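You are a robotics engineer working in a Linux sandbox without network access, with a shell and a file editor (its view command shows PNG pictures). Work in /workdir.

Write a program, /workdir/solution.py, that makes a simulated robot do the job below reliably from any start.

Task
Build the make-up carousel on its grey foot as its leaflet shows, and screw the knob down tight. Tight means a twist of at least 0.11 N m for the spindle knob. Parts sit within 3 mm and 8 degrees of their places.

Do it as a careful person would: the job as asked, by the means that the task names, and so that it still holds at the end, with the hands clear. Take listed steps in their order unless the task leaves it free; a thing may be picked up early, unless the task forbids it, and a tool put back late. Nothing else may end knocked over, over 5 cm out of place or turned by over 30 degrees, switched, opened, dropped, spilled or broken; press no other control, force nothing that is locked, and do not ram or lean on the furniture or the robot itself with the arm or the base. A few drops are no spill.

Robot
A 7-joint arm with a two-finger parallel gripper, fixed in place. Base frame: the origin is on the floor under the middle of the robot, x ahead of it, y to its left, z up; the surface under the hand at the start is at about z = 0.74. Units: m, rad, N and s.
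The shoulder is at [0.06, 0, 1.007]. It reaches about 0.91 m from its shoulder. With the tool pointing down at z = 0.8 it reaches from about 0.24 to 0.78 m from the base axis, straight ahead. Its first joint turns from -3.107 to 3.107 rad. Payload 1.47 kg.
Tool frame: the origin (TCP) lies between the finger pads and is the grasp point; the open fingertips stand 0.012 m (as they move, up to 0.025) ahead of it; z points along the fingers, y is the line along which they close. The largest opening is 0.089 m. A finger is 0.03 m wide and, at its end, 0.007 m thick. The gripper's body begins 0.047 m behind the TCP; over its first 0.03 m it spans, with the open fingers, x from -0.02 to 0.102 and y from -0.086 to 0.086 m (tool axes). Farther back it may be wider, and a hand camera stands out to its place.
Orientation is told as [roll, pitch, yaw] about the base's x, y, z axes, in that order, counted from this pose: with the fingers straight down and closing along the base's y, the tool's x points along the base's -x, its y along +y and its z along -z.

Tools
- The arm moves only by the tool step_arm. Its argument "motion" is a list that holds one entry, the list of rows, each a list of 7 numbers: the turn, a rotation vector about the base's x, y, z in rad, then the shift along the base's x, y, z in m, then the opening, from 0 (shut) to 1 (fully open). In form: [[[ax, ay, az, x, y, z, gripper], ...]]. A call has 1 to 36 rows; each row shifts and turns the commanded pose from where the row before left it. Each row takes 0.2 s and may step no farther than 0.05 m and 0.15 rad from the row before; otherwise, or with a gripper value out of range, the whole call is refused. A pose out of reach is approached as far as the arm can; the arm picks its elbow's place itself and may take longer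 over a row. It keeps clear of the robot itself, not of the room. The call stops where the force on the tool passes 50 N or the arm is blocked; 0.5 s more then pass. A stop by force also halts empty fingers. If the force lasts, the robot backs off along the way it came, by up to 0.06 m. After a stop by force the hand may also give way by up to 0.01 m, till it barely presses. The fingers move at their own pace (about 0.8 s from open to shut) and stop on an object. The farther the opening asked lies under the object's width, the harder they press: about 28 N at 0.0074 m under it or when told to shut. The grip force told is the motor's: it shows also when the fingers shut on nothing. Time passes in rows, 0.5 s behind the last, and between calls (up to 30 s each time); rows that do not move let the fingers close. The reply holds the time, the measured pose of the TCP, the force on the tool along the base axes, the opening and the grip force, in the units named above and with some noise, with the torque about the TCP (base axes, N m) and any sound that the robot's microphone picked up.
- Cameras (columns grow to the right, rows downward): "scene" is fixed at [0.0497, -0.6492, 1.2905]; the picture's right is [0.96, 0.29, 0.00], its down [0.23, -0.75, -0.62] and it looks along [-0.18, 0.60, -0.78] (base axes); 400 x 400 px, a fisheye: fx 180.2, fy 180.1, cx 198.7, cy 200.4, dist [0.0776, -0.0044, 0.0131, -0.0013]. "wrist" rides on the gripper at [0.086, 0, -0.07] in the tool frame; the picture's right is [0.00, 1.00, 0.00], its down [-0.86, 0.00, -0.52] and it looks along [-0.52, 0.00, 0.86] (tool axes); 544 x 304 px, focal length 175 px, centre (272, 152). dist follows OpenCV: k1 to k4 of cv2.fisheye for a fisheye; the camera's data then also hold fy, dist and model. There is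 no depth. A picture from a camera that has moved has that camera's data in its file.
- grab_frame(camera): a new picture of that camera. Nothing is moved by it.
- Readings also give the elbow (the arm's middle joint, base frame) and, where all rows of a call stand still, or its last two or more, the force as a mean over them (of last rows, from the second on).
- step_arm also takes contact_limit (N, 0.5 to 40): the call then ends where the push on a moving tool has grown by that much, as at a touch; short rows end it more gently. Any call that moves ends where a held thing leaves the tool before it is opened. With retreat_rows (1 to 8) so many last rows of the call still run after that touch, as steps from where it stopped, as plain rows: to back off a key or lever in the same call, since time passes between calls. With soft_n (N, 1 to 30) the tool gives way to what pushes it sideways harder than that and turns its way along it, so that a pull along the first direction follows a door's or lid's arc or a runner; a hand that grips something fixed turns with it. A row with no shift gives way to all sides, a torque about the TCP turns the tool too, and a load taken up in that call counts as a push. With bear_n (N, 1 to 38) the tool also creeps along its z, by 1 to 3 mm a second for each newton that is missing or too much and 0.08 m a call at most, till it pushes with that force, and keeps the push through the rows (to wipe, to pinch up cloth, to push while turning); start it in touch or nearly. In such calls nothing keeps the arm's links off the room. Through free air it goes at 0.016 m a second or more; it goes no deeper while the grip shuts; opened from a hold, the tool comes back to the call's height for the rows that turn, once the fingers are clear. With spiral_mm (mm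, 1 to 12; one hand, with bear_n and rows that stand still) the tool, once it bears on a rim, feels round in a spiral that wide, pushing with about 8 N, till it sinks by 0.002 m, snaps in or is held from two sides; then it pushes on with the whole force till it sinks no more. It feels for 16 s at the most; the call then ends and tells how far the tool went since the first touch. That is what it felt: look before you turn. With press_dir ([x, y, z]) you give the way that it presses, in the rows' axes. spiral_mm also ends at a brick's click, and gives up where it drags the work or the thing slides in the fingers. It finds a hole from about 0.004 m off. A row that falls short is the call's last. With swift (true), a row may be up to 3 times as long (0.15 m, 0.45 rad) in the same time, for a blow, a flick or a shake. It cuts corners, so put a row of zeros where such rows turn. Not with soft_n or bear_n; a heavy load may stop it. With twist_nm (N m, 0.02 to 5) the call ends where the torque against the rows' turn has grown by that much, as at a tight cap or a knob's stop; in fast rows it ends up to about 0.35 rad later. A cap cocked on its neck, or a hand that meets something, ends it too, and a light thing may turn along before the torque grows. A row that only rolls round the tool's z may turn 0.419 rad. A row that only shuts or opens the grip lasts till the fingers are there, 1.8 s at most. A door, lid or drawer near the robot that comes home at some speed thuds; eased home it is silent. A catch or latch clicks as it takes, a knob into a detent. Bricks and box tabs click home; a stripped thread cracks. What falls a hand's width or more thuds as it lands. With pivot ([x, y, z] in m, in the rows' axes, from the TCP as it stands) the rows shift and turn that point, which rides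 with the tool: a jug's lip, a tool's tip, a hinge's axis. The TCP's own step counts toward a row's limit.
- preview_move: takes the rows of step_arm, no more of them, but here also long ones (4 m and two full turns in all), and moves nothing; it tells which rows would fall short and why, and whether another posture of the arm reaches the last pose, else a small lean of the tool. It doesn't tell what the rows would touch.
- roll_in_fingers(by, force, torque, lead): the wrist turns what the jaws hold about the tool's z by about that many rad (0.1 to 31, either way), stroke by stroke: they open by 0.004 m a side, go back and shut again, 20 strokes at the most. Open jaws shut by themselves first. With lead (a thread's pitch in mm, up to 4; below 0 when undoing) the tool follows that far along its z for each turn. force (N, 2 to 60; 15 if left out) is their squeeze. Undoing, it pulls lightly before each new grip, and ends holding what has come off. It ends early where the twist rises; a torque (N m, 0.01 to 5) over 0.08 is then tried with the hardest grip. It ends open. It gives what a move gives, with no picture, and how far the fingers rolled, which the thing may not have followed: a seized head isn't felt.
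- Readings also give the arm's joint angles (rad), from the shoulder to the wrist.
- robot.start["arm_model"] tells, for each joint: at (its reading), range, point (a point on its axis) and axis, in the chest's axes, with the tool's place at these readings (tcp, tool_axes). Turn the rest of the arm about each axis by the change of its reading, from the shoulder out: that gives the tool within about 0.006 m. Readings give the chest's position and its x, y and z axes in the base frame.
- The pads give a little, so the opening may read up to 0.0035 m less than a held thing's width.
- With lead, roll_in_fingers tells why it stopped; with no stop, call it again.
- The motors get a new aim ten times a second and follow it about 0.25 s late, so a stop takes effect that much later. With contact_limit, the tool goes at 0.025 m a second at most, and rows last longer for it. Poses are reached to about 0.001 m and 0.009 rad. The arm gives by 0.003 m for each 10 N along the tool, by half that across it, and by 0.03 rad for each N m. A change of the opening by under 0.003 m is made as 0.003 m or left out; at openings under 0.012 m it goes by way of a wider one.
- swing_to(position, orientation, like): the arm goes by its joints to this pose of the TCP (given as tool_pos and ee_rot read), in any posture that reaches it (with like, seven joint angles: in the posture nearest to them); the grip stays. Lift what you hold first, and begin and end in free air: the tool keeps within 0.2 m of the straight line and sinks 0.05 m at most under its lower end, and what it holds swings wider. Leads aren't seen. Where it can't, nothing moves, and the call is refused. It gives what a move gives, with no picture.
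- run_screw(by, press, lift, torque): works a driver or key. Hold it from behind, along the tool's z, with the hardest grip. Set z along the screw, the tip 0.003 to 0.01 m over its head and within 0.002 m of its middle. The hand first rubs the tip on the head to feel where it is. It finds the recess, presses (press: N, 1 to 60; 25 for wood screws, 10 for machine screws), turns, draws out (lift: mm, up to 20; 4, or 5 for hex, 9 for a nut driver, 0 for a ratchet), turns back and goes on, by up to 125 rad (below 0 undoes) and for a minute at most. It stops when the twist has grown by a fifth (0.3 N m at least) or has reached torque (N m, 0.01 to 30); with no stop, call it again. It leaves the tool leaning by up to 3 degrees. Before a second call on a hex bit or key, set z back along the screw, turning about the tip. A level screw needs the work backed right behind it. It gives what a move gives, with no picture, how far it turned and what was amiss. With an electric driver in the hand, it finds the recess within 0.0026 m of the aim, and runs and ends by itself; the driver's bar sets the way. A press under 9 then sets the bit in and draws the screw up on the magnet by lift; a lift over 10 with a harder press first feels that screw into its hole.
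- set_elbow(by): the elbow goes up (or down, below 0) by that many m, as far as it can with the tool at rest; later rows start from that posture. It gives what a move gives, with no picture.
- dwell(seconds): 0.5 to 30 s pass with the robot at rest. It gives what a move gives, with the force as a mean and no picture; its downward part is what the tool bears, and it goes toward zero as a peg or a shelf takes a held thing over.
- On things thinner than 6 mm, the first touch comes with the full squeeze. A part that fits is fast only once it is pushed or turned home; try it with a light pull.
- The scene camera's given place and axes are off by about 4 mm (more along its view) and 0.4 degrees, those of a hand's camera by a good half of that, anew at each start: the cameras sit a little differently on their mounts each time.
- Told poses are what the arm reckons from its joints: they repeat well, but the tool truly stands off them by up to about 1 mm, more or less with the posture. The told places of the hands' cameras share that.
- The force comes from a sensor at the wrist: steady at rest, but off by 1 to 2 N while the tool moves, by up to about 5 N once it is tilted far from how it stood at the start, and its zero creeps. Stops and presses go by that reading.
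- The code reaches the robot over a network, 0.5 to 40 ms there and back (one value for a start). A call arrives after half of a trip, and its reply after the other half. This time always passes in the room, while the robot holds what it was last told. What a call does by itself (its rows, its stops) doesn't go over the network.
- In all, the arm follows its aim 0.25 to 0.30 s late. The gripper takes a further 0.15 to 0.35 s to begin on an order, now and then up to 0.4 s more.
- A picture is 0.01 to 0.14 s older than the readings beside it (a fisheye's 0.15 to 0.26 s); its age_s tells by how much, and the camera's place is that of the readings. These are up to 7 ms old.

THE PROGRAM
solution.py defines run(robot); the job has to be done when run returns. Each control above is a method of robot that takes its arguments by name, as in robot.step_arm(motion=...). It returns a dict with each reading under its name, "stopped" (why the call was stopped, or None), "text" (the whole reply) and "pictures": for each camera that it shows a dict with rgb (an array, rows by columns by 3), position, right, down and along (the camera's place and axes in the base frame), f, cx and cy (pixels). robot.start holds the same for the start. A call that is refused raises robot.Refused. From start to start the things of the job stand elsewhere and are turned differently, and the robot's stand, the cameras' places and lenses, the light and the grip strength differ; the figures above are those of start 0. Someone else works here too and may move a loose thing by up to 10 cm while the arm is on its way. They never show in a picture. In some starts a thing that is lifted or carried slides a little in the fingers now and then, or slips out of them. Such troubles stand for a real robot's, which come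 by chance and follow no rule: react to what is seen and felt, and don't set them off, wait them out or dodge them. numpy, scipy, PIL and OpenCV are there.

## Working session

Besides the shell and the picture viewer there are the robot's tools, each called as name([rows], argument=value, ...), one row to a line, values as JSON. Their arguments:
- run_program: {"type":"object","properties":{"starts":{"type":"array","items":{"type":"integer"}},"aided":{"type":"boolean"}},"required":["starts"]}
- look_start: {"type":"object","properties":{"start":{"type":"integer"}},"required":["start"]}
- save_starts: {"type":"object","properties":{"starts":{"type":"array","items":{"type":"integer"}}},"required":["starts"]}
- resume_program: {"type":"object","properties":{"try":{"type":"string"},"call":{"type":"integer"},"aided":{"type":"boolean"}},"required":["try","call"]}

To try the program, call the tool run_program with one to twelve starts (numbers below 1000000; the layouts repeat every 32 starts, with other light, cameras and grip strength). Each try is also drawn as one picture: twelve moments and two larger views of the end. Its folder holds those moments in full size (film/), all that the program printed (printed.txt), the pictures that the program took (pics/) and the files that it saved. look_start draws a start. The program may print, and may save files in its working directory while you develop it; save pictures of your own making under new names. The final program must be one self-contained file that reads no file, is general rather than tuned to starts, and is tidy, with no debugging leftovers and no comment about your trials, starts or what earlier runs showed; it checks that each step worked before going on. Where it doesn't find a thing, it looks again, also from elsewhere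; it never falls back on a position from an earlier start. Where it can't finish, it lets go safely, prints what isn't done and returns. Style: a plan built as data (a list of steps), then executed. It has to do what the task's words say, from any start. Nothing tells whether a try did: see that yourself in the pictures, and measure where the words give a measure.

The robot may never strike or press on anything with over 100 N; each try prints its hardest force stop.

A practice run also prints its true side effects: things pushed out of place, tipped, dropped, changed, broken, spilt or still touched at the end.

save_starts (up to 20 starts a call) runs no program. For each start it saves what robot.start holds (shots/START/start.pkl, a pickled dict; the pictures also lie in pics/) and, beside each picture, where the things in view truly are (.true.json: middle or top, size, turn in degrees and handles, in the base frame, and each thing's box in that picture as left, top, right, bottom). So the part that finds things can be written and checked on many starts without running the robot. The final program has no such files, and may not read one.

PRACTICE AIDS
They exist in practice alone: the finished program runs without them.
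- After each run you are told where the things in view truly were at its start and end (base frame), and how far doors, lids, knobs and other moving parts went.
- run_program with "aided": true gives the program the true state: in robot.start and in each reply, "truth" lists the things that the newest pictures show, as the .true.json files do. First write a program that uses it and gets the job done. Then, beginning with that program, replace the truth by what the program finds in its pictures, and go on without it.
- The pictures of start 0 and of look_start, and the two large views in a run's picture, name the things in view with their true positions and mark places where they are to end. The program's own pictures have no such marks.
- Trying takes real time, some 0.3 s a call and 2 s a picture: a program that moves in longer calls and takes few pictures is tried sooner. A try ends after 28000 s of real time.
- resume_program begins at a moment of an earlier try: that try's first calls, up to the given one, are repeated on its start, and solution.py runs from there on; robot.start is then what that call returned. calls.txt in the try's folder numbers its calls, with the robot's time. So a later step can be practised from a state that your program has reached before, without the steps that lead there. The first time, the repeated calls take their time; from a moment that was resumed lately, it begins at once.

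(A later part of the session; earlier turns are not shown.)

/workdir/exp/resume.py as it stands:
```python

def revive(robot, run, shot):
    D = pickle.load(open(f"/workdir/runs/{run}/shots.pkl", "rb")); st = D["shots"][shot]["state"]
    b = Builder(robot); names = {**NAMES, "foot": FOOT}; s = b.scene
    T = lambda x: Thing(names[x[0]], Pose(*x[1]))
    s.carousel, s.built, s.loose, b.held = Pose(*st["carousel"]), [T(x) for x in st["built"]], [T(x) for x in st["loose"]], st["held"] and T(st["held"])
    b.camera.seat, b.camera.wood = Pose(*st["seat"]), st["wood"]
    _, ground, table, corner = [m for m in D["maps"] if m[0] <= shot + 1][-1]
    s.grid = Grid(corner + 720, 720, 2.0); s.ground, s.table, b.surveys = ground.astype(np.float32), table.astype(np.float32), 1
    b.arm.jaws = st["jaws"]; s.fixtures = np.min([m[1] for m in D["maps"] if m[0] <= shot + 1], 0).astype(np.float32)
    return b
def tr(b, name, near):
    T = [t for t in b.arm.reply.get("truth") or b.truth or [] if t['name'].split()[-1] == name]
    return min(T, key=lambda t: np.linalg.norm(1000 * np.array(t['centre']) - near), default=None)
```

```bash
cd /workdir && ls && wc -l src/* && cat build.sh && cat final.py
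```

```text
build.sh
data
dev.py
dl.sh
e.py
e0.pkl
e1.py
e2.py
e3.py
ed.py
exp
final.py
geo.py
geo2.py
lib0.py
mk.sh
pics
runs
shots
show.py
solution.py
src
src_v1
src_v2
src_v3
src_v4
src_v5
src_v6
src_v7
start0
summ.py
t1.py
t10.py
t11.py
t12.py
t13.py
t14.py
t15.py
t16.py
t17.py
t18.py
t19.py
t2.py
t20.py
t21.py
t22.py
t23.py
t24.py
t25.py
t26.py
t27.py
t28.py
t29.py
t3.py
t30.py
t31.py
t32.py
t33.py
t34.py
t35.py
t36.py
t37.py
t38.py
t39.py
t4.py
t40.py
t41.py
t42.py
t43.py
t44.py
t45.py
t46.py
t47.py
t48.py
t49.py
t5.py
t50.py
t51.py
t52.py
t53.py
t54.py
t55.py
t56.py
t57.py
t6.py
t7.py
t8.py
t9.py
v
   121 src/a_base.py
   140 src/b_arm.py
   181 src/c_shapes.py
   311 src/d_vision.py
   116 src/e1_scene.py
    96 src/e2_locate.py
   155 src/f1_grasp.py
   245 src/f2_scene.py
   666 src/g_build.py
    78 src/z_debug.py
  2109 total
#!/bin/bash
# ./build.sh [final | exp FILE]
cd /workdir
cat src/[a-y]*.py > solution.py
[ "$1" = final ] || cat src/z_debug.py >> solution.py
[ "$1" = exp ] && cat exp/resume.py $2 >> solution.py
python -c "import solution"
import re,glob
s=''.join(open(f).read() for f in sorted(glob.glob('src/[a-y]*.py')))
s=s.replace('    def note(self, *what):\n        pass\n\n','')
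s=re.sub(r'^ *(if touched: )?self\.note\(".*\n','',s,flags=re.M)
open('solution.py','w').write(s)
```

```bash
cd /workdir && cat src/a_base.py src/b_arm.py
```

```text
from contextlib import suppress
from dataclasses import dataclass
from functools import lru_cache, partial
from itertools import islice
from typing import Callable, NamedTuple

import cv2
import numpy as np
from scipy import ndimage
from scipy.spatial.transform import Rotation

# Lengths are in millimetres and angles in radians, except in the calls to the robot.
TABLE = 740.0
SHOULDER = np.array([60.0, 0.0, 1007.0])
UP = np.array([0.0, 0.0, 1.0])
FINGERS_DOWN = np.diag([-1.0, 1.0, -1.0])
FULL_OPENING = 89.0


class Trouble(Exception):
    """A step did not go as planned."""


def wrap(angle, period=2 * np.pi):
    return (angle + period / 2) % period - period / 2


def unit(vector):
    return vector / np.linalg.norm(vector, axis=-1, keepdims=True)


def turn(vector):
    return Rotation.from_rotvec(vector).as_matrix()


def turn_vector(matrix):
    return Rotation.from_matrix(matrix).as_rotvec()


def spin(angle):
    c, s = np.cos(angle), np.sin(angle)
    return np.array([[c, -s, 0.0], [s, c, 0.0], [0.0, 0.0, 1.0]])


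def toward(angle):
    return np.array([np.cos(angle), np.sin(angle), 0.0])


def bearing(vector):
    return float(np.arctan2(vector[1], vector[0]))


def apart(a, b):
    """Distance between two points, seen from above."""
    return float(np.hypot(a[0] - b[0], a[1] - b[1]))


def azimuth(point):
    return bearing(np.asarray(point)[:2] - SHOULDER[:2])


def swing_between(a, b):
    """The rotation vector that takes the direction a onto b by the shortest way."""
    axis = np.cross(a, b)
    size = np.linalg.norm(axis)
    return axis * (np.arctan2(size, a @ b) / size if size > 1e-9 else 0.0)


class Pose:
    """A place p and axes R; poses are chained with @ and applied to points by calling them."""

    def __init__(self, p=(0, 0, 0), R=None):
        self.p = np.array(p, float)
        self.R = np.eye(3) if R is None else np.array(R, float)

    def __matmul__(self, other):
        return Pose(self.p + self.R @ other.p, self.R @ other.R)

    def __call__(self, points):
        return np.asarray(points, float) @ self.R.T + self.p

    def inverse(self):
        return Pose(-self.R.T @ self.p, self.R.T)

    def shifted(self, by):
        return Pose(self.p + by, self.R)

    def raised(self, by):
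        return self.shifted(by * UP)

    def between(self, other, share):
        return Pose(self.p + share * (other.p - self.p), turn(share * turn_vector(other.R @ self.R.T)) @ self.R)

    def at_height(self, z):
        return Pose([self.p[0], self.p[1], z], self.R)

    @property
    def yaw(self):
        return bearing(self.R[:, 0])

    @property
    def tilt(self):
        return float(np.arccos(np.clip(self.R[2, 2], -1, 1)))


def standing(place, yaw=0.0, z=TABLE):
    return Pose([place[0], place[1], z], spin(yaw))


def hand_axes(heading, pitch=0.0, roll=0.0):
    """Tool axes with the camera looking along heading; pitch swings the fingertips that way."""
    return spin(heading) @ turn([0, -pitch, 0]) @ turn([roll, 0, 0]) @ FINGERS_DOWN


def heading_and_lean(R):
    lean = swing_between(-UP, R[:, 2])
    return bearing(-(turn(-lean) @ R)[:, 0]), lean


def tool_pose(reply):
    return Pose(1000 * np.array(reply["tool_pos"]), Rotation.from_euler("xyz", reply["ee_rot"]).as_matrix() @ FINGERS_DOWN)


# ---------------------------------------------------------------- the arm

ROW_SHIFT, ROW_TURN, MOST_ROWS = 45.0, 0.14, 36
UPPER_ARM, FOREARM, FOREARM_KINK, WRIST_OFFSET, HAND_LENGTH = 297.7, 351.2, 0.222, 76.0, 247.0
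ARM_REACH, ARM_FOLDED, MOST_FOREARM_ROLL, MOST_HAND_ROLL = 640.0, 100.0, 1.9, 2.95


class Posture:
    """How the arm stands at a tool pose while its elbow is up."""

    def __init__(self, pose):
        along = pose.R[:, 2]
        back = pose.p - HAND_LENGTH * along
        forearm = toward(azimuth(back))
        for _ in range(3):
            self.wrist = back - WRIST_OFFSET * unit(forearm - (forearm @ along) * along)
            distance, side = np.linalg.norm(self.wrist - SHOULDER), azimuth(self.wrist)
            bend = np.arccos(min(1.0, (FOREARM ** 2 + distance ** 2 - UPPER_ARM ** 2) / (2 * FOREARM * distance)))
            dip = bend + FOREARM_KINK - np.arcsin((self.wrist - SHOULDER)[2] / distance)
            forearm = np.cos(dip) * toward(side) - np.sin(dip) * UP
        across = toward(side + np.pi / 2)
        self.forearm_roll = np.arctan2(along @ across, along @ (-np.sin(dip) * toward(side) - np.cos(dip) * UP))
        self.hand_roll = -bearing(forearm @ pose.R)
        self.spare = min(ARM_REACH - distance, (self.wrist - SHOULDER) @ toward(azimuth(pose.p)) - ARM_FOLDED)

    def allowed(self, spare):
        return self.spare > spare and abs(self.forearm_roll) < MOST_FOREARM_ROLL and abs(self.hand_roll) < MOST_HAND_ROLL


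def line(start, goal, stride=ROW_SHIFT):
    """Poses on the straight way from start to goal, one for each row."""
    angle = np.linalg.norm(turn_vector(goal.R @ start.R.T))
    count = int(max(1, np.ceil(np.linalg.norm(goal.p - start.p) / stride), np.ceil(angle / ROW_TURN)))
    return [start.between(goal, (k + 1) / count) for k in range(count)]


def twist(pose, hand_roll=None):
    """The camera's heading against the arm's, from about 0 to 2 pi; the last joint's range ends at both."""
    by_joint = np.pi - (Posture(pose).hand_roll if hand_roll is None else hand_roll)
    return by_joint + wrap(heading_and_lean(pose.R)[0] - azimuth(pose.p) - by_joint)


def polar(radius, side, z, R):
    return Pose(SHOULDER * [1, 1, 0] + radius * toward(side) + z * UP, R)


def arc(start, goal, first_twist):
    """Poses on a way round the shoulder on which the last joint stays within its range."""
    first, last = [np.r_[apart(pose.p, SHOULDER), azimuth(pose.p), pose.p[2], angle, spin(-azimuth(pose.p)) @ heading_and_lean(pose.R)[1]]
                   for pose, angle in ((start, first_twist), (goal, twist(goal)))]
    poses = [start]
    count = int(1 + max(abs(last - first) / [40, 40 / max(first[0], last[0]), 40, 0.12, 0.12, 0.12, 0.12]))
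    for k in range(count):
        radius, side, z, angle, *lean = first + (k + 1) / count * (last - first)
        poses += line(poses[-1], polar(radius, side, z, turn(spin(side) @ lean) @ hand_axes(side + angle)))
    return poses[1:]


def is_passable(way):
    """Whether the arm can follow the poses without a joint coming to its end."""
    postures = [Posture(pose) for pose in way]
    return (all(posture.spare > -6 and abs(posture.forearm_roll) < MOST_FOREARM_ROLL + 0.2 for posture in postures[1:-1])
            and np.abs(np.diff([posture.hand_roll for posture in postures[2:]])).max(initial=0) < np.pi)


class Arm:
    """Moves the tool and keeps track of its commanded pose (aim) and its measured pose."""

    def __init__(self, robot):
        self.robot = robot
        self.note(robot.start)
        self.aim, self.jaws = self.pose, FULL_OPENING

    def note(self, reply):
        self.reply = reply
        self.pose = tool_pose(reply)
        self.force = np.array(reply.get("mean force", reply["wrist_force"]))
        self.opening = 1000 * reply["opening"]

    @property
    def twist(self):
        return twist(self.aim, self.reply["joint angles"][6])

    def rows(self, poses):
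        return [[[*map(float, turn_vector(b.R @ a.R.T)), *map(float, (b.p - a.p) / 1000), self.jaws / FULL_OPENING]
                 for a, b in zip([self.aim, *poses], poses)]]

    def follow(self, poses, **options):
        """Goes through the poses, one a row; tells whether the last one was reached."""
        for first in range(0, len(poses), MOST_ROWS):
            part = poses[first:first + MOST_ROWS]
            self.note(self.robot.step_arm(motion=self.rows(part), **options))
            if "on the row's line" in self.reply["text"]:
                way = part[-1].p - self.aim.p
                self.aim = self.aim.between(part[-1], np.clip((self.pose.p - self.aim.p) @ way / max(way @ way, 1e-9), 0, 1))
                return False
            if self.reply["stopped"] or "out of reach" in self.reply["text"]:
                self.aim = self.pose
                return False
            self.aim = part[-1]
        return True

    def swing(self, goal):
        """Goes by the joints to the goal, with the elbow up; tells whether the robot agreed to."""
        posture = Posture(goal)
        like = [azimuth(posture.wrist), 0.0, 0.0, 1.9, posture.forearm_roll, 1.2, posture.hand_roll]
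        angles = Rotation.from_matrix(goal.R @ FINGERS_DOWN).as_euler("xyz")
        try:
            self.note(self.robot.swing_to(position=(goal.p / 1000).tolist(), orientation=angles.tolist(), like=list(map(float, like))))
        except self.robot.Refused:
            return False
        self.aim = self.pose
        return not self.reply["stopped"]

    def straighten(self):
        """Brings the elbow back up where it has drifted aside; for free air only."""
        if abs(self.reply["joint angles"][2]) > 0.45:
            self.swing(self.aim)

    def go(self, poses, slack=0.0):
        """A move through free air, which may fall short by slack; what the arm then reads corrects the aim a little."""
        if not self.follow(poses + poses[-1:] * 2) and (self.reply["stopped"] or np.linalg.norm(self.pose.p - poses[-1].p) > slack):
            raise Trouble(self.reply["stopped"] or "a pose was out of reach")
        self.aim = self.aim.between(self.pose, 0.4)

    def go_straight(self, goal, stride=ROW_SHIFT):
        self.go(line(self.aim, goal, stride))

    def feel(self, goal, limit, stride=2.0):
        """A slow, straight move that ends at a touch; tells whether the goal was reached."""
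        return self.follow(line(self.aim, goal, stride), contact_limit=limit)

    def rest(self):
        self.follow([self.aim] * 3)

    def set_jaws(self, opening):
        self.jaws = float(opening)
        self.rest()
```

```bash
cd /workdir && cat src/c_shapes.py src/d_vision.py
```

```text
# ---------------------------------------------------------------- the shapes of the parts and of the hand

def ring(radius, z, middle=(0, 0)):
    count = int(np.clip(2.2 * radius, 16, 120))
    angles = np.arange(count) * 2 * np.pi / count
    c, s, zero = np.cos(angles), np.sin(angles), np.zeros(count)
    return np.c_[middle[0] + radius * c, middle[1] + radius * s, zero + z, -s, c, zero]


def stroke(a, b):
    a, b = np.array(a, float), np.array(b, float)
    length = np.linalg.norm(b - a)
    steps = np.linspace(1.5, length - 1.5, int(max(3, length / 2.5)))[:, None]
    return np.c_[a + steps * unit(b - a), np.tile(unit(b - a), (len(steps), 1))]


def repeated(count, edges, first=0.0):
    spins = [spin(first + k * 2 * np.pi / count) for k in range(count)]
    return [np.c_[edge[:, :3] @ R.T, edge[:, 3:] @ R.T] for R in spins for edge in edges]


def tube(points, inner, outer, low, high):
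    radius = np.hypot(points[..., 0], points[..., 1])
    return (radius >= inner) & (radius < outer) & (points[..., 2] > low) & (points[..., 2] < high)


def folded(points, count, first=0.0):
    """Points turned into the sector about +x of a shape with count equal sectors."""
    angle = wrap(np.arctan2(points[..., 1], points[..., 0]) - first, 2 * np.pi / count)
    radius = np.hypot(points[..., 0], points[..., 1])
    return np.stack([radius * np.cos(angle), radius * np.sin(angle), points[..., 2]], -1)


DIRECTIONS = np.array([np.cos(rise) * toward(side) + np.sin(rise) * UP for rise in (-1.5, -0.6, -0.05, 0.05, 0.6, 1.5) for side in 0.1 + np.arange(20) * np.pi / 10])


class Shape:
    """A part's solid, its sharp edges (point and tangent) and its round walls (radius, low, high)."""

    def __init__(self, name, material, radius, height, order, solid, edges, walls=()):
        self.name, self.material, self.radius, self.height = name, material, radius, height
        self.order, self.solid, self.walls = order, solid, walls
        self.edges = np.vstack(edges) if edges else np.zeros((0, 6))
        span = np.arange(-radius + 0.5, radius, 2.0)
        lattice = np.stack(np.meshgrid(span, span, np.arange(0.5, height, 2.0)), -1)
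        filled = solid(lattice)
        self.cloud = lattice[filled & ~ndimage.binary_erosion(filled)]
        points = np.vstack([self.cloud, self.edges[:, :3]])
        self.corners = points[np.unique((points @ DIRECTIONS.T).argmax(0))]

    def outline(self, eye):
        """All edges that may show from the point eye, in the shape's axes."""
        edges = [self.edges]
        for radius, low, high in self.walls:
            spread = np.arccos(min(1.0, radius / max(np.hypot(eye[0], eye[1]), 1e-6)))
            for side in (bearing(eye) - spread, bearing(eye) + spread):
                edges.append(stroke(radius * toward(side) + low * UP, radius * toward(side) + high * UP))
        return np.vstack(edges)


class Sphere(Shape):
    def outline(self, eye):
        middle = self.radius * UP
        R = turn(swing_between(UP, unit(eye - middle)))
        circle = ring(self.radius, 0.0)
        return np.c_[circle[:, :3] @ R.T + middle, circle[:, 3:] @ R.T]


@dataclass(eq=False)
class Thing:
    shape: Shape
    pose: Pose

    def carried_by(self, pose):
        return Thing(self.shape, pose @ self.pose)

    @property
    def middle(self):
        return self.pose(self.shape.height / 2 * UP)

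    @property
    def points(self):
        return self.pose(self.shape.cloud)

    @property
    def heights(self):
        """The heights of its lowest and its highest point."""
        heights = self.pose(self.shape.corners)[:, 2]
        return heights.min(), heights.max()


def inside(shape, points):
    near = (np.abs(points[..., :2]).max(-1) < shape.radius) & (points[..., 2] > 0) & (points[..., 2] < shape.height)
    near[near] = shape.solid(points[near])
    return near


PLATE, SEAT_TOP, SEAT_CIRCLE, SPINDLE_STEP, SPINDLE_TOP = 9.0, 20.0, 48.0, 134.0, 144.0
DISH_FLOOR, COLUMN_SHOULDER, GROOVE_ROOT, DECK_FLOOR, HOLE_CIRCLE, CUP_STEP = 3.8, 85.2, 9.0, 4.9, 44.0, 20.0
DIVIDER_OUTLINE = np.array([(-35.8, 0), (35.7, 0), (35.7, 32.8), (21.3, 52.1), (4, 59.6), (-35.8, 59.7)], float)

FOOT = Shape(
    "foot", "pale", 70.0, SPINDLE_TOP, 6,
    lambda P: (tube(P, 0, 70, 0, PLATE) | tube(P, 0, 5, 0, SPINDLE_STEP) | tube(P, 0, 4, 0, SPINDLE_TOP)
               | tube(folded(P, 6) - [SEAT_CIRCLE, 0, 0], 9.4, 11.2, 0, SEAT_TOP)),
    [ring(70.1, PLATE), ring(69.8, 1.8)] + repeated(6, [ring(r, z, (SEAT_CIRCLE, 0)) for r, z in ((9.4, 20.6), (11.2, 19.6))]),
    [(5, PLATE, SPINDLE_STEP), (4, SPINDLE_STEP, SPINDLE_TOP)])
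BALL = Sphere("ball", "steel", 8.0, 16.0, 0, lambda P: np.linalg.norm(P - 8 * UP, axis=-1) < 8, [])
DISH = Shape(
    "dish", "green", 85.0, 24.0, 0,
    lambda P: tube(P, 5.3, 85, 0, DISH_FLOOR) | tube(P, 82, 85, 0, 24),
    [ring(85, 23.6), ring(82, 23.6), ring(82.1, DISH_FLOOR), ring(84.6, 1.3), ring(5.2, DISH_FLOOR), ring(5.5, 0.3)])
COLUMN = Shape(
    "column", "pale", 20.0, 91.0, 4,
    lambda P: ((tube(P, 5.3, 20, 0, COLUMN_SHOULDER) & ((np.abs(P[..., :2]).min(-1) > 2.2) | tube(P, 0, GROOVE_ROOT, 0, 91)))
               | (tube(P, 5.3, 20, 0, 91) & (np.abs(P[..., :2]).max(-1) < 8.5))),
    [edge[np.abs(edge[:, :2]).min(1) > 3.5] for edge in (ring(20, COLUMN_SHOULDER), ring(20, 0))] + [ring(5.3, 91)]
    + repeated(4, [stroke((8.5, -8.5, 91), (8.5, 8.5, 91))]
               + [stroke((GROOVE_ROOT, y, COLUMN_SHOULDER), (20, y, COLUMN_SHOULDER)) for y in (-2.2, 2.2)]
               + [stroke((19.9, y, 0), (19.9, y, COLUMN_SHOULDER)) for y in (-2.2, 2.2)]),
    [(20, 0, COLUMN_SHOULDER)])
DIVIDER = Shape(
    "divider", "pale", 36.0, 60.0, 1,
    lambda P: ((np.abs(P[..., 0]) < 36) & (np.abs(P[..., 1]) < 2) & (P[..., 2] > 0)
               & (P[..., 2] < np.interp(P[..., 0], *DIVIDER_OUTLINE[:1:-1].T))),
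    [stroke((a[0], y, a[1]), (b[0], y, b[1])) for a, b in zip(DIVIDER_OUTLINE, np.roll(DIVIDER_OUTLINE, -1, 0)) for y in (-2, 2)]
    + [stroke((x, -2.5, z), (x, 2.5, z)) for x, z in DIVIDER_OUTLINE])
DECK = Shape(
    "deck", "green", 70.0, 16.0, 4,
    lambda P: (tube(P, 66.3, 69.5, 0, 16)
               | (tube(P, 0, 69.5, 0, DECK_FLOOR) & (np.abs(P[..., :2]).max(-1) > 8.8)
                  & ~tube(folded(P, 4, np.pi / 4) - [HOLE_CIRCLE, 0, 0], 0, 17, 0, 16))),
    [ring(69.5, 15.7), ring(66.3, 15.9), ring(66.4, DECK_FLOOR), ring(69.3, 0.3)]
    + repeated(4, [ring(16.85, z, (HOLE_CIRCLE, 0)) for z in (0.3, DECK_FLOOR)], np.pi / 4)
    + repeated(4, [stroke((8.8, -8.8, z), (8.8, 8.8, z)) for z in (0, DECK_FLOOR)]))
COLLAR = Shape(
    "collar", "black", 13.7, 10.0, 0, lambda P: tube(P, 5.9, 13.7, 0, 9.6),
    [ring(13.7, 9.6), ring(13.6, 0.2), ring(6, 9.8)], [(13.7, 0, 9.6)])
KNOB = Shape(
    "knob", "brass", 15.0, 27.0, 0,
    lambda P: tube(P, 0, 8, 0, 10) | tube(P, 0, np.minimum(14.8, 39 - P[..., 2]), 10, 27),
    [ring(12, 26.9), ring(14.8, 23.7), ring(14.6, 10.7), ring(8.4, 0)], [(14.8, 10, 24), (8, 0, 10)])
CUP = Shape(
    "cup", "pink", 19.2, 45.0, 0,
    lambda P: tube(P, 13 * (P[..., 2] > 3), 14.5 + 0.09 * P[..., 2], 0, CUP_STEP + 2) | tube(P, 16.5, 19.1, CUP_STEP, 44.7),
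    [ring(19.2, 44.5), ring(16.6, 44.8), ring(19.1, CUP_STEP), ring(14.5, 0.5)], [(19.1, CUP_STEP, 45)])
FINGERS = Shape(  # wide open, counted from 20 mm behind the TCP
    "fingers", "black", 60.0, 32.0, 0,
    lambda P: (np.abs(P[..., 0] - 0.6) < 14.4) & (np.abs(np.abs(P[..., 1]) - 48.2) < 3.8) & (P[..., 2] < 30.9),
    [stroke(np.multiply(a, (1, side, 1)), np.multiply(b, (1, side, 1))) for side in (-1, 1) for a, b in (
        ((15, 45.5, 31), (15, 52, 31)), ((11, 44.4, 30.7), (-12, 44.4, 30.7)), ((-13.8, 44.4, 30), (-13.8, 44.4, 10)), ((15, 52, 30), (15, 52, 14)))])


def fingertip(opening):
    """How far the fingertips stand ahead of the TCP; they swing on links 55 mm long."""
    return np.sqrt(55.0 ** 2 - (opening / 2 - 9) ** 2) - 30.0


def hand_blocks(opening):
    """The hand as blocks in the tool's axes, each between two rectangles (x0, x1, y0, y1, z)."""
    pad, tip = opening / 2, fingertip(opening)
    knuckle = 58 + 0.32 * opening
    finger = [(-15, 15, pad, pad + 7, tip), (-15, 15, pad, pad + 9, tip - 28), (-16, 16, pad + 1, pad + 16, tip - 42),
              (-18, 18, pad + 2, pad + 33, tip - 56), (-18, 18, pad, knuckle, tip - 65), (-20, 20, 10, knuckle, -80)]
    mirrored = [(x0, x1, -y1, -y0, z) for x0, x1, y0, y1, z in finger]
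    body = [(-20, 20, -30, 30, -46), (-28, 28, -56, 56, -76), (-28, 28, -56, 56, -102), (-42, 42, -52, 52, -112), (-48, 48, -48, 48, -290)]
    plug = [(-58, -20, -22, 22, -78), (-58, -20, -22, 22, -130)]
    camera = [(84, 102, -22, 22, -62), (68, 110, -22, 22, -76), (68, 110, -22, 22, -104), (30, 110, -22, 22, -112), (30, 110, -22, 22, -130)]
    return [pair for chain in (finger, mirrored, body, plug, camera) for pair in zip(chain, chain[1:])]


def block_points(block, spacing):
    """Points on the faces of a block; its corners alone where the spacing is wide."""
    a, b = np.array(block, float)
    sizes = np.array([max(a[1] - a[0], b[1] - b[0]), max(a[3] - a[2], b[3] - b[2]), abs(a[4] - b[4])])
    steps = np.stack(np.meshgrid(*[np.linspace(0, 1, int(np.ceil(size / spacing)) + 1) for size in sizes]), -1).reshape(-1, 3)
    u, v, w = steps[((steps == 0) | (steps == 1)).any(1)].T
    x0, x1, y0, y1, z = (a + w[:, None] * (b - a)).T
    return np.c_[x0 + u * (x1 - x0), y0 + v * (y1 - y0), z]


# ---------------------------------------------------------------- pictures, and fitting shapes to their edges

def camera_pose(picture):
    axes = np.c_[picture["right"], picture["down"], picture["along"]]
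    return Pose(1000 * np.array(picture["position"]), Rotation.from_matrix(axes).as_matrix())


def tones(rgb):
    """Red and blue against green, and brightness, as logarithms: shade changes the last alone."""
    red, green, blue = np.moveaxis(np.log(np.asarray(rgb, np.float32) + 8), -1, 0)
    return np.stack([red - green, blue - green, green], -1)


def step(value, low, high):
    return np.clip((value - low) / (high - low), 0, 1)


def disc(radius):
    return cv2.getStructuringElement(cv2.MORPH_ELLIPSE, (2 * radius + 1,) * 2)


class Colour:
    """The tones of a picture's pixels against those of the table, and tests for the materials on it."""

    def __init__(self, rgb, wood):
        smooth = cv2.GaussianBlur(rgb.astype(np.float32), (0, 0), 0.8)
        self.red, self.blue, self.light = np.moveaxis(tones(smooth) - wood, -1, 0)
        warm = self.red + 0.45 * np.maximum(self.blue, -0.05)
        self.warm = np.where(smooth[..., 0] > 243, np.maximum(warm, 0), warm)
        self.glare = step(smooth[..., 1], 225, 245) * step(self.light, 0.2, 0.3)
        self.lit = step(self.light, -1.9, -1.5)
        self.neutral = step(-np.abs(self.warm + 0.07), -0.17, -0.12)

    def wood(self):
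        return step(-np.abs(self.warm), -0.11, -0.07) * step(-self.blue, -0.17, -0.11) * step(self.blue, -0.33, -0.25) * step(self.light, -1.2, -0.9)

    def brown(self):
        return step(self.warm, 0.0, 0.05) * step(-self.blue, -0.28, -0.2) * step(self.blue, -0.1, -0.02) * step(-self.light, 0.2, 0.4) * self.lit

    def green(self):
        return step(-self.red, 0.33, 0.45) * step(-self.blue, -0.36, -0.28) * self.lit

    def pink(self):
        return step(self.warm, 0.1, 0.2) * step(self.blue, 0.18, 0.28)

    def grey(self):
        return step(self.blue, 0.14, 0.24) * step(-self.blue, -0.52, -0.44) * self.neutral * self.lit

    def white(self):
        return step(self.blue, 0.1, 0.2) * self.neutral * step(self.light, -0.15, 0.12)

    def black(self):
        return step(self.blue + 0.12 * step(-self.light, 0.6, 1.1), 0.04, 0.14) * step(-self.warm, -0.15, -0.08) * step(-self.light, 0.25, 0.55)

    def brass(self):
        return np.maximum(step(-self.blue, 0.14, 0.3) * self.lit, self.glare)

    def steel(self):
        return 5 * np.clip(0.6 * self.blue - self.red, -0.1, 0.22)

    def greenish(self):
        return step(-self.red - 0.75 * np.maximum(self.blue, 0), 0.08, 0.28)

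    def pinkish(self):
        return step(self.warm, 0.12, 0.22) * step(self.blue, 0.0, 0.1)

    def pale(self):
        return step(self.blue, 0.03, 0.13) * step(-self.blue, -0.52, -0.44) * step(self.red + 0.75 * self.blue, -0.4, -0.2) * (1 - self.pinkish())

    def dark(self):
        return np.maximum(self.pale() * step(-self.light, 0.25, 0.55), step(-self.light, 1.1, 1.5))

    def yellowish(self):
        return np.maximum(step(-self.blue, 0.12, 0.26), self.glare)

    def glint(self):
        """Small bright spots; bright lines do not count."""
        ends = [np.round(4 + np.outer((-4, 4), toward(angle)[:2])).astype(int).tolist() for angle in np.arange(8) * np.pi / 8]
        lines = [cv2.morphologyEx(self.light, cv2.MORPH_OPEN, cv2.line(np.zeros((9, 9), np.uint8), *pair, 1)) for pair in ends]
        return step(self.light - np.max(lines, 0), 0.04, 0.4) * step(self.light, -0.6, -0.4) * (1 - self.greenish()) * (1 - self.pinkish())


# Lenient tests, which a material passes on all its faces, also in shade.
MAY_BE = {"green": Colour.greenish, "pink": Colour.pinkish, "pale": Colour.pale, "black": Colour.dark, "brass": Colour.yellowish, "steel": Colour.pale}


class Camera:
    """What is learnt about the hand's camera: its true seat on the mount and the table's colour in it."""

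    def __init__(self, reply):
        self.mount = tool_pose(reply).inverse() @ camera_pose(reply["pictures"]["wrist"])
        self.seat = Pose()
        self.wood_samples = []
        self.wood = np.array([0.2, -0.33, 5.1], np.float32)

    def learn_wood(self, rgb):
        seen = tones(rgb[:170:3, ::3]).reshape(-1, 3)
        red, blue, light = seen.T
        self.wood_samples.append(seen[(red > 0) & (red < 0.36) & (blue < -0.15) & (blue > -0.55) & (light > 4.7)])
        samples = np.vstack(self.wood_samples)
        if len(samples) > 300:
            self.wood = np.median(samples, 0)


class View:
    """One picture of the hand's camera."""

    def __init__(self, reply, camera):
        picture = reply["pictures"]["wrist"]
        self.camera, self.opening, self.rgb = camera, 1000 * reply["opening"], np.asarray(picture["rgb"])
        self.focal, self.centre = picture["f"], np.array([picture["cx"], picture["cy"]]) - 0.5
        self.tool = Pose(tool_pose(reply).p, camera_pose(picture).R @ camera.mount.R.T)
        smooth = cv2.GaussianBlur(self.rgb.astype(np.float32), (0, 0), 0.6)
        self.signal = smooth @ np.float32([[0.3, 1.2, 0], [0.5, -1.2, -1.2], [0.2, 0, 1.2]]) / float(np.exp(camera.wood[2]))
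        self.clear, self.images = self.past_the_hand(), {}

    @property
    def pose(self):
        return self.tool @ self.camera.mount @ self.camera.seat

    def past_the_hand(self):
        mask = np.zeros(self.rgb.shape[:2], np.uint8)
        for block in hand_blocks(self.opening)[:10]:
            corners = self.project(self.tool(block_points(block, 1e3)))[0]
            cv2.fillConvexPoly(mask, cv2.convexHull(np.round(corners).astype(np.int32)), 1)
        mask[int(0.9 * len(mask)):] = 1
        return 1 - cv2.dilate(mask, np.ones((3, 3), np.uint8), borderType=cv2.BORDER_CONSTANT, borderValue=1)

    def project(self, points):
        local = self.pose.inverse()(points)
        depth = np.maximum(local[..., 2], 1.0)
        return local[..., :2] / depth[..., None] * self.focal + self.centre, depth

    def rays(self, pixels):
        return unit(np.c_[(pixels - self.centre) / self.focal, np.ones(len(pixels))] @ self.pose.R.T)

    def pick(self, image, pixels, mode=cv2.INTER_LINEAR):
        """The image's values at rows of pixels; zero outside of it."""
        pixels = np.clip(pixels, -9, 9999).astype(np.float32)
        values = cv2.remap(image, pixels.reshape(-1, pixels.shape[-2], 2), None, mode)
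        return values.reshape(pixels.shape[:-1] + image.shape[2:])

    def shows(self, pixels):
        return self.pick(self.clear, pixels, cv2.INTER_NEAREST) > 0

    def image(self, test):
        """For each pixel, how well its colour passes the test."""
        if test not in self.images:
            self.images[test] = test(Colour(self.rgb, self.camera.wood)).astype(np.float32)
        return self.images[test]

    def covered_by(self, thing):
        """The pixels at which the thing shows."""
        (pixels, depth), mask = self.project(thing.points), np.zeros(self.clear.shape, np.uint8)
        column, row = np.round(pixels[(pixels >= 0).all(1) & (pixels < np.subtract(mask.shape[::-1], 1)).all(1)]).astype(int).T
        mask[row, column] = 1
        return cv2.dilate(mask, disc(1 + int(1.8 * self.focal / max(depth.mean(), 60)))) > 0

    def share(self, thing, test):
        """How well the colours where the thing should show pass the test; None where it is far off or out of view."""
        pixels = self.project(thing.points)[0]
        shown = self.shows(pixels)
        if shown.mean() > (0.6 if thing.shape.radius < 50 else 0.3) and np.linalg.norm(thing.middle - self.pose.p) < 450 + thing.shape.radius:
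            return float(self.pick(self.image(test), pixels)[shown].mean())


def depths(eye, rays, thing):
    """How far each ray from the eye goes till it meets the thing."""
    shape, back = thing.shape, thing.pose.inverse()
    origin, rays, size = back(eye), rays @ back.R.T, np.hypot(shape.radius, shape.height / 2)
    offset = shape.height / 2 * UP - origin
    middle = rays @ offset
    near = offset @ offset - middle ** 2 < size ** 2
    steps = middle[near, None] + np.arange(-size, size, 1.5)
    hits = inside(shape, origin + steps[..., None] * rays[near, None]) & (steps > 0)
    result = np.full(len(rays), np.inf)
    result[near] = np.where(hits, steps, np.inf).min(1)
    return result


class Trace:
    """The edges of a thing that a view shows, and on which of their sides its material should be seen."""
    SIDE = 1.5  # pixels

    def __init__(self, view, thing, others, most=400):
        self.view, eye = view, view.pose.p
        self.material = view.image(MAY_BE[thing.shape.material])
        edges = thing.shape.outline(thing.pose.inverse()(eye))
        if thing.shape is not FINGERS:
            edges = edges[view.shows(view.project(thing.pose(edges[:, :3]))[0])][::1 + len(edges) // (2 * most)]
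        self.points, self.tangents = thing.pose(edges[:, :3]), edges[:, 3:] @ thing.pose.R.T
        pixels, normals = self.in_picture(Pose())[1:]
        things = [thing] + [other for other in others if other is not thing]
        rays = view.rays(np.vstack([pixels + side * self.SIDE * normals for side in (0, -1, 1)]))
        met = np.array([depths(eye, rays, other) for other in things]).reshape(len(things), 3, -1)
        alike = np.array([other.shape.material == thing.shape.material for other in things])
        keep = met[:, 0].min(0) > np.linalg.norm(self.points - eye, axis=1) - 1.5
        self.sides = (alike[met[:, 1:].argmin(0)] & np.isfinite(met[:, 1:].min(0)))[:, keep]
        self.points, self.tangents = self.points[keep], self.tangents[keep]

    def __len__(self):
        return len(self.points)

    def in_picture(self, move):
        """The points after a move, their pixels and the edges' normals there."""
        points = move(self.points)
        pixels = self.view.project(points)[0]
        along = unit(self.view.project(points + 0.1 * self.tangents @ move.R.T)[0] - pixels + 1e-12)
        return points, pixels, np.c_[-along[:, 1], along[:, 0]]

    def agreement(self, pixels, normals):
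        """How well the material lies on the right sides of edges at these pixels (any number for each point, points last)."""
        seen = [self.view.pick(self.material, pixels + side * self.SIDE * normals) for side in (-1, 1)]
        first, second = [0.2 + 0.8 * np.where(expected, share, 1 - share) for expected, share in zip(self.sides, seen)]
        return first * second

    def merits(self, shifts):
        """For each shift of the thing and each point, how clear an edge is there."""
        view, (points, _, normals) = self.view, self.in_picture(Pose())
        pixels = view.project(points + shifts[:, None])[0]
        change = np.linalg.norm(view.pick(view.signal, pixels + 0.6 * normals) - view.pick(view.signal, pixels - 0.6 * normals), axis=-1)
        return (0.1 + np.sqrt(np.minimum(change, 0.3))) * self.agreement(pixels, normals) * view.shows(pixels)

    def match(self, move, reach):
        """For each point: how far off the picture's edge is (pixels), how clear it is, and how the pixel moves with the point."""
        view, (points, pixels, normals) = self.view, self.in_picture(move)
        offsets = np.arange(-reach - 1, reach + 1.01, 0.25)
        across = pixels + offsets[:, None, None] * normals
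        profile = view.pick(view.signal, across, cv2.INTER_CUBIC)
        contrast = np.linalg.norm(profile[4:] - profile[:-4], axis=-1)
        before, here, after, offsets = contrast[:-2], contrast[1:-1], contrast[2:], offsets[3:-3]
        agreement = self.agreement(across[3:-3], normals)
        merit = (here > before) * (here >= after) * np.sqrt(here) * agreement * np.exp(-(offsets[:, None] / reach) ** 2)
        best = (merit.argmax(0), np.arange(len(points)))
        error = offsets[best[0]] + 0.125 * (before - after)[best] / np.minimum((before - 2 * here + after)[best], -1e-9)
        weight = here[best] ** 2 / (here[best] ** 2 + 0.07 ** 2) * agreement[best] * (merit[best] > 0)
        slope = np.c_[normals * view.focal, -(normals * (pixels - view.centre)).sum(1)] / view.project(points)[1][:, None]
        return points, np.where(weight > 0, error, 0.0), weight, slope @ view.pose.R.T


def traces(views, things, others, most=400):
    every = [Trace(view, thing, [*things, *others], most) for view in views for thing in things]
    return [trace for trace in every if len(trace)]


def search(views, things, span, turns=(np.zeros(3),), others=(), axes=np.eye(3)):
    """The move (a shift within span along the first two axes, and one of the turns) after which the things' edges show best."""
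    pivot = things[0].pose.p
    spacing = max(0.6, 0.7 * min(view.project(pivot[None])[1][0] / view.focal for view in views))
    steps = np.arange(-np.ceil(span / spacing), np.ceil(span / spacing) + 1) * spacing
    shifts = np.array([(x, y, 0) for x in steps for y in steps if np.hypot(x, y) <= span + spacing / 2]) @ axes.T
    best = (-1.0, Pose())
    for vector in turns:
        move = Pose(pivot, turn(vector)) @ Pose(-pivot)
        found = traces(views, [thing.carried_by(move) for thing in things], others, 150)
        merits = sum((trace.merits(shifts).sum(1) for trace in found), np.zeros(len(shifts))) / (5 + sum(map(len, found)))
        if merits.max() > best[0]:
            best = (merits.max(), move.shifted(shifts[merits.argmax()]))
    return best[1]


def height_merits(view, thing, others, lifts):
    """How well the thing's edges show if it is raised by each of the lifts; edges that slide along themselves don't count."""
    trace = Trace(view, thing, others)
    if not len(trace):
        return np.zeros(len(lifts))
    (_, pixels, normals), raised = trace.in_picture(Pose()), trace.in_picture(Pose(UP))[1]
    weights = step(np.abs(((raised - pixels) * normals).sum(1)), 0.08, 0.4)
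    return trace.merits(lifts[:, None] * UP) @ weights / (weights.sum() + 1)


LEVEL = (5, 5, 1e-3, 1e-5, 1e-5, 0.2)
REACHES = (3, 2.5, 2, 1.5, 1.5, 1.2, 1.2)


def fit(views, bodies, slack=LEVEL, others=(), reaches=REACHES, frame=None, camera_slack=None):
    """Moves the bodies (each a list of things) onto their edges in the views.

    slack is the expected error of each pose: a shift and a turn in the axes of frame, about its origin.
    With camera_slack the camera moves on its mount too, and the wide open fingers count as well.
    Gives each body's move and the share of its edges that the pictures confirm.
    """
    camera, moves = views[0].camera, [Pose() for _ in bodies]
    stiffness = 1 / np.r_[np.tile(slack, len(bodies)), camera_slack or (1e-6,) * 6] ** 2
    frames = [frame or Pose(things[0].pose.p) for things in bodies]
    fingers = [Trace(view, Thing(FINGERS, view.tool @ Pose(-20 * UP)), ()) for view in views if camera_slack]
    moved = np.zeros(len(stiffness))
    for number, reach in enumerate(reaches):
        if number in (0, len(reaches) // 2):
            found = [(k, move.inverse(), trace) for k, move in enumerate(moves)
                     for trace in traces(views, [thing.carried_by(move) for thing in bodies[k]], others)]
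        matrix, vector, support = np.diag(stiffness), -stiffness * moved, np.zeros((len(bodies), 2))
        for k, back, trace in found + [(None, None, trace) for trace in fingers]:
            (points, error, weight, slope), eye = trace.match(Pose() if k is None else moves[k] @ back, reach), trace.view.pose
            rows = np.zeros((len(error), len(moved)))
            rows[:, -6:] = -np.c_[slope @ eye.R, np.cross(points - eye.p, slope) @ eye.R]
            if k is not None:
                rows[:, 6 * k:6 * k + 6] = np.c_[slope @ frames[k].R, np.cross(points - frames[k].p, slope) @ frames[k].R]
                support[k] += (weight * (np.abs(error) < 0.8)).sum(), len(error)
            weight = weight / (1 + (3 * error / reach) ** 2) ** 2 / (0.2 if k is None else 0.6) ** 2
            matrix += rows.T @ (rows * weight[:, None])
            vector += rows.T @ (weight * error)
        change = np.linalg.solve(matrix, vector)
        moved += change
        nudges = [Pose(part[:3], turn(part[3:])) for part in change.reshape(-1, 6)]
        moves = [about @ nudge @ about.inverse() @ move for about, nudge, move in zip(frames, nudges, moves)]
        if camera_slack:
            camera.seat = camera.seat @ nudges[-1]
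    return moves, support[:, 0] / np.maximum(support[:, 1], 12)
```

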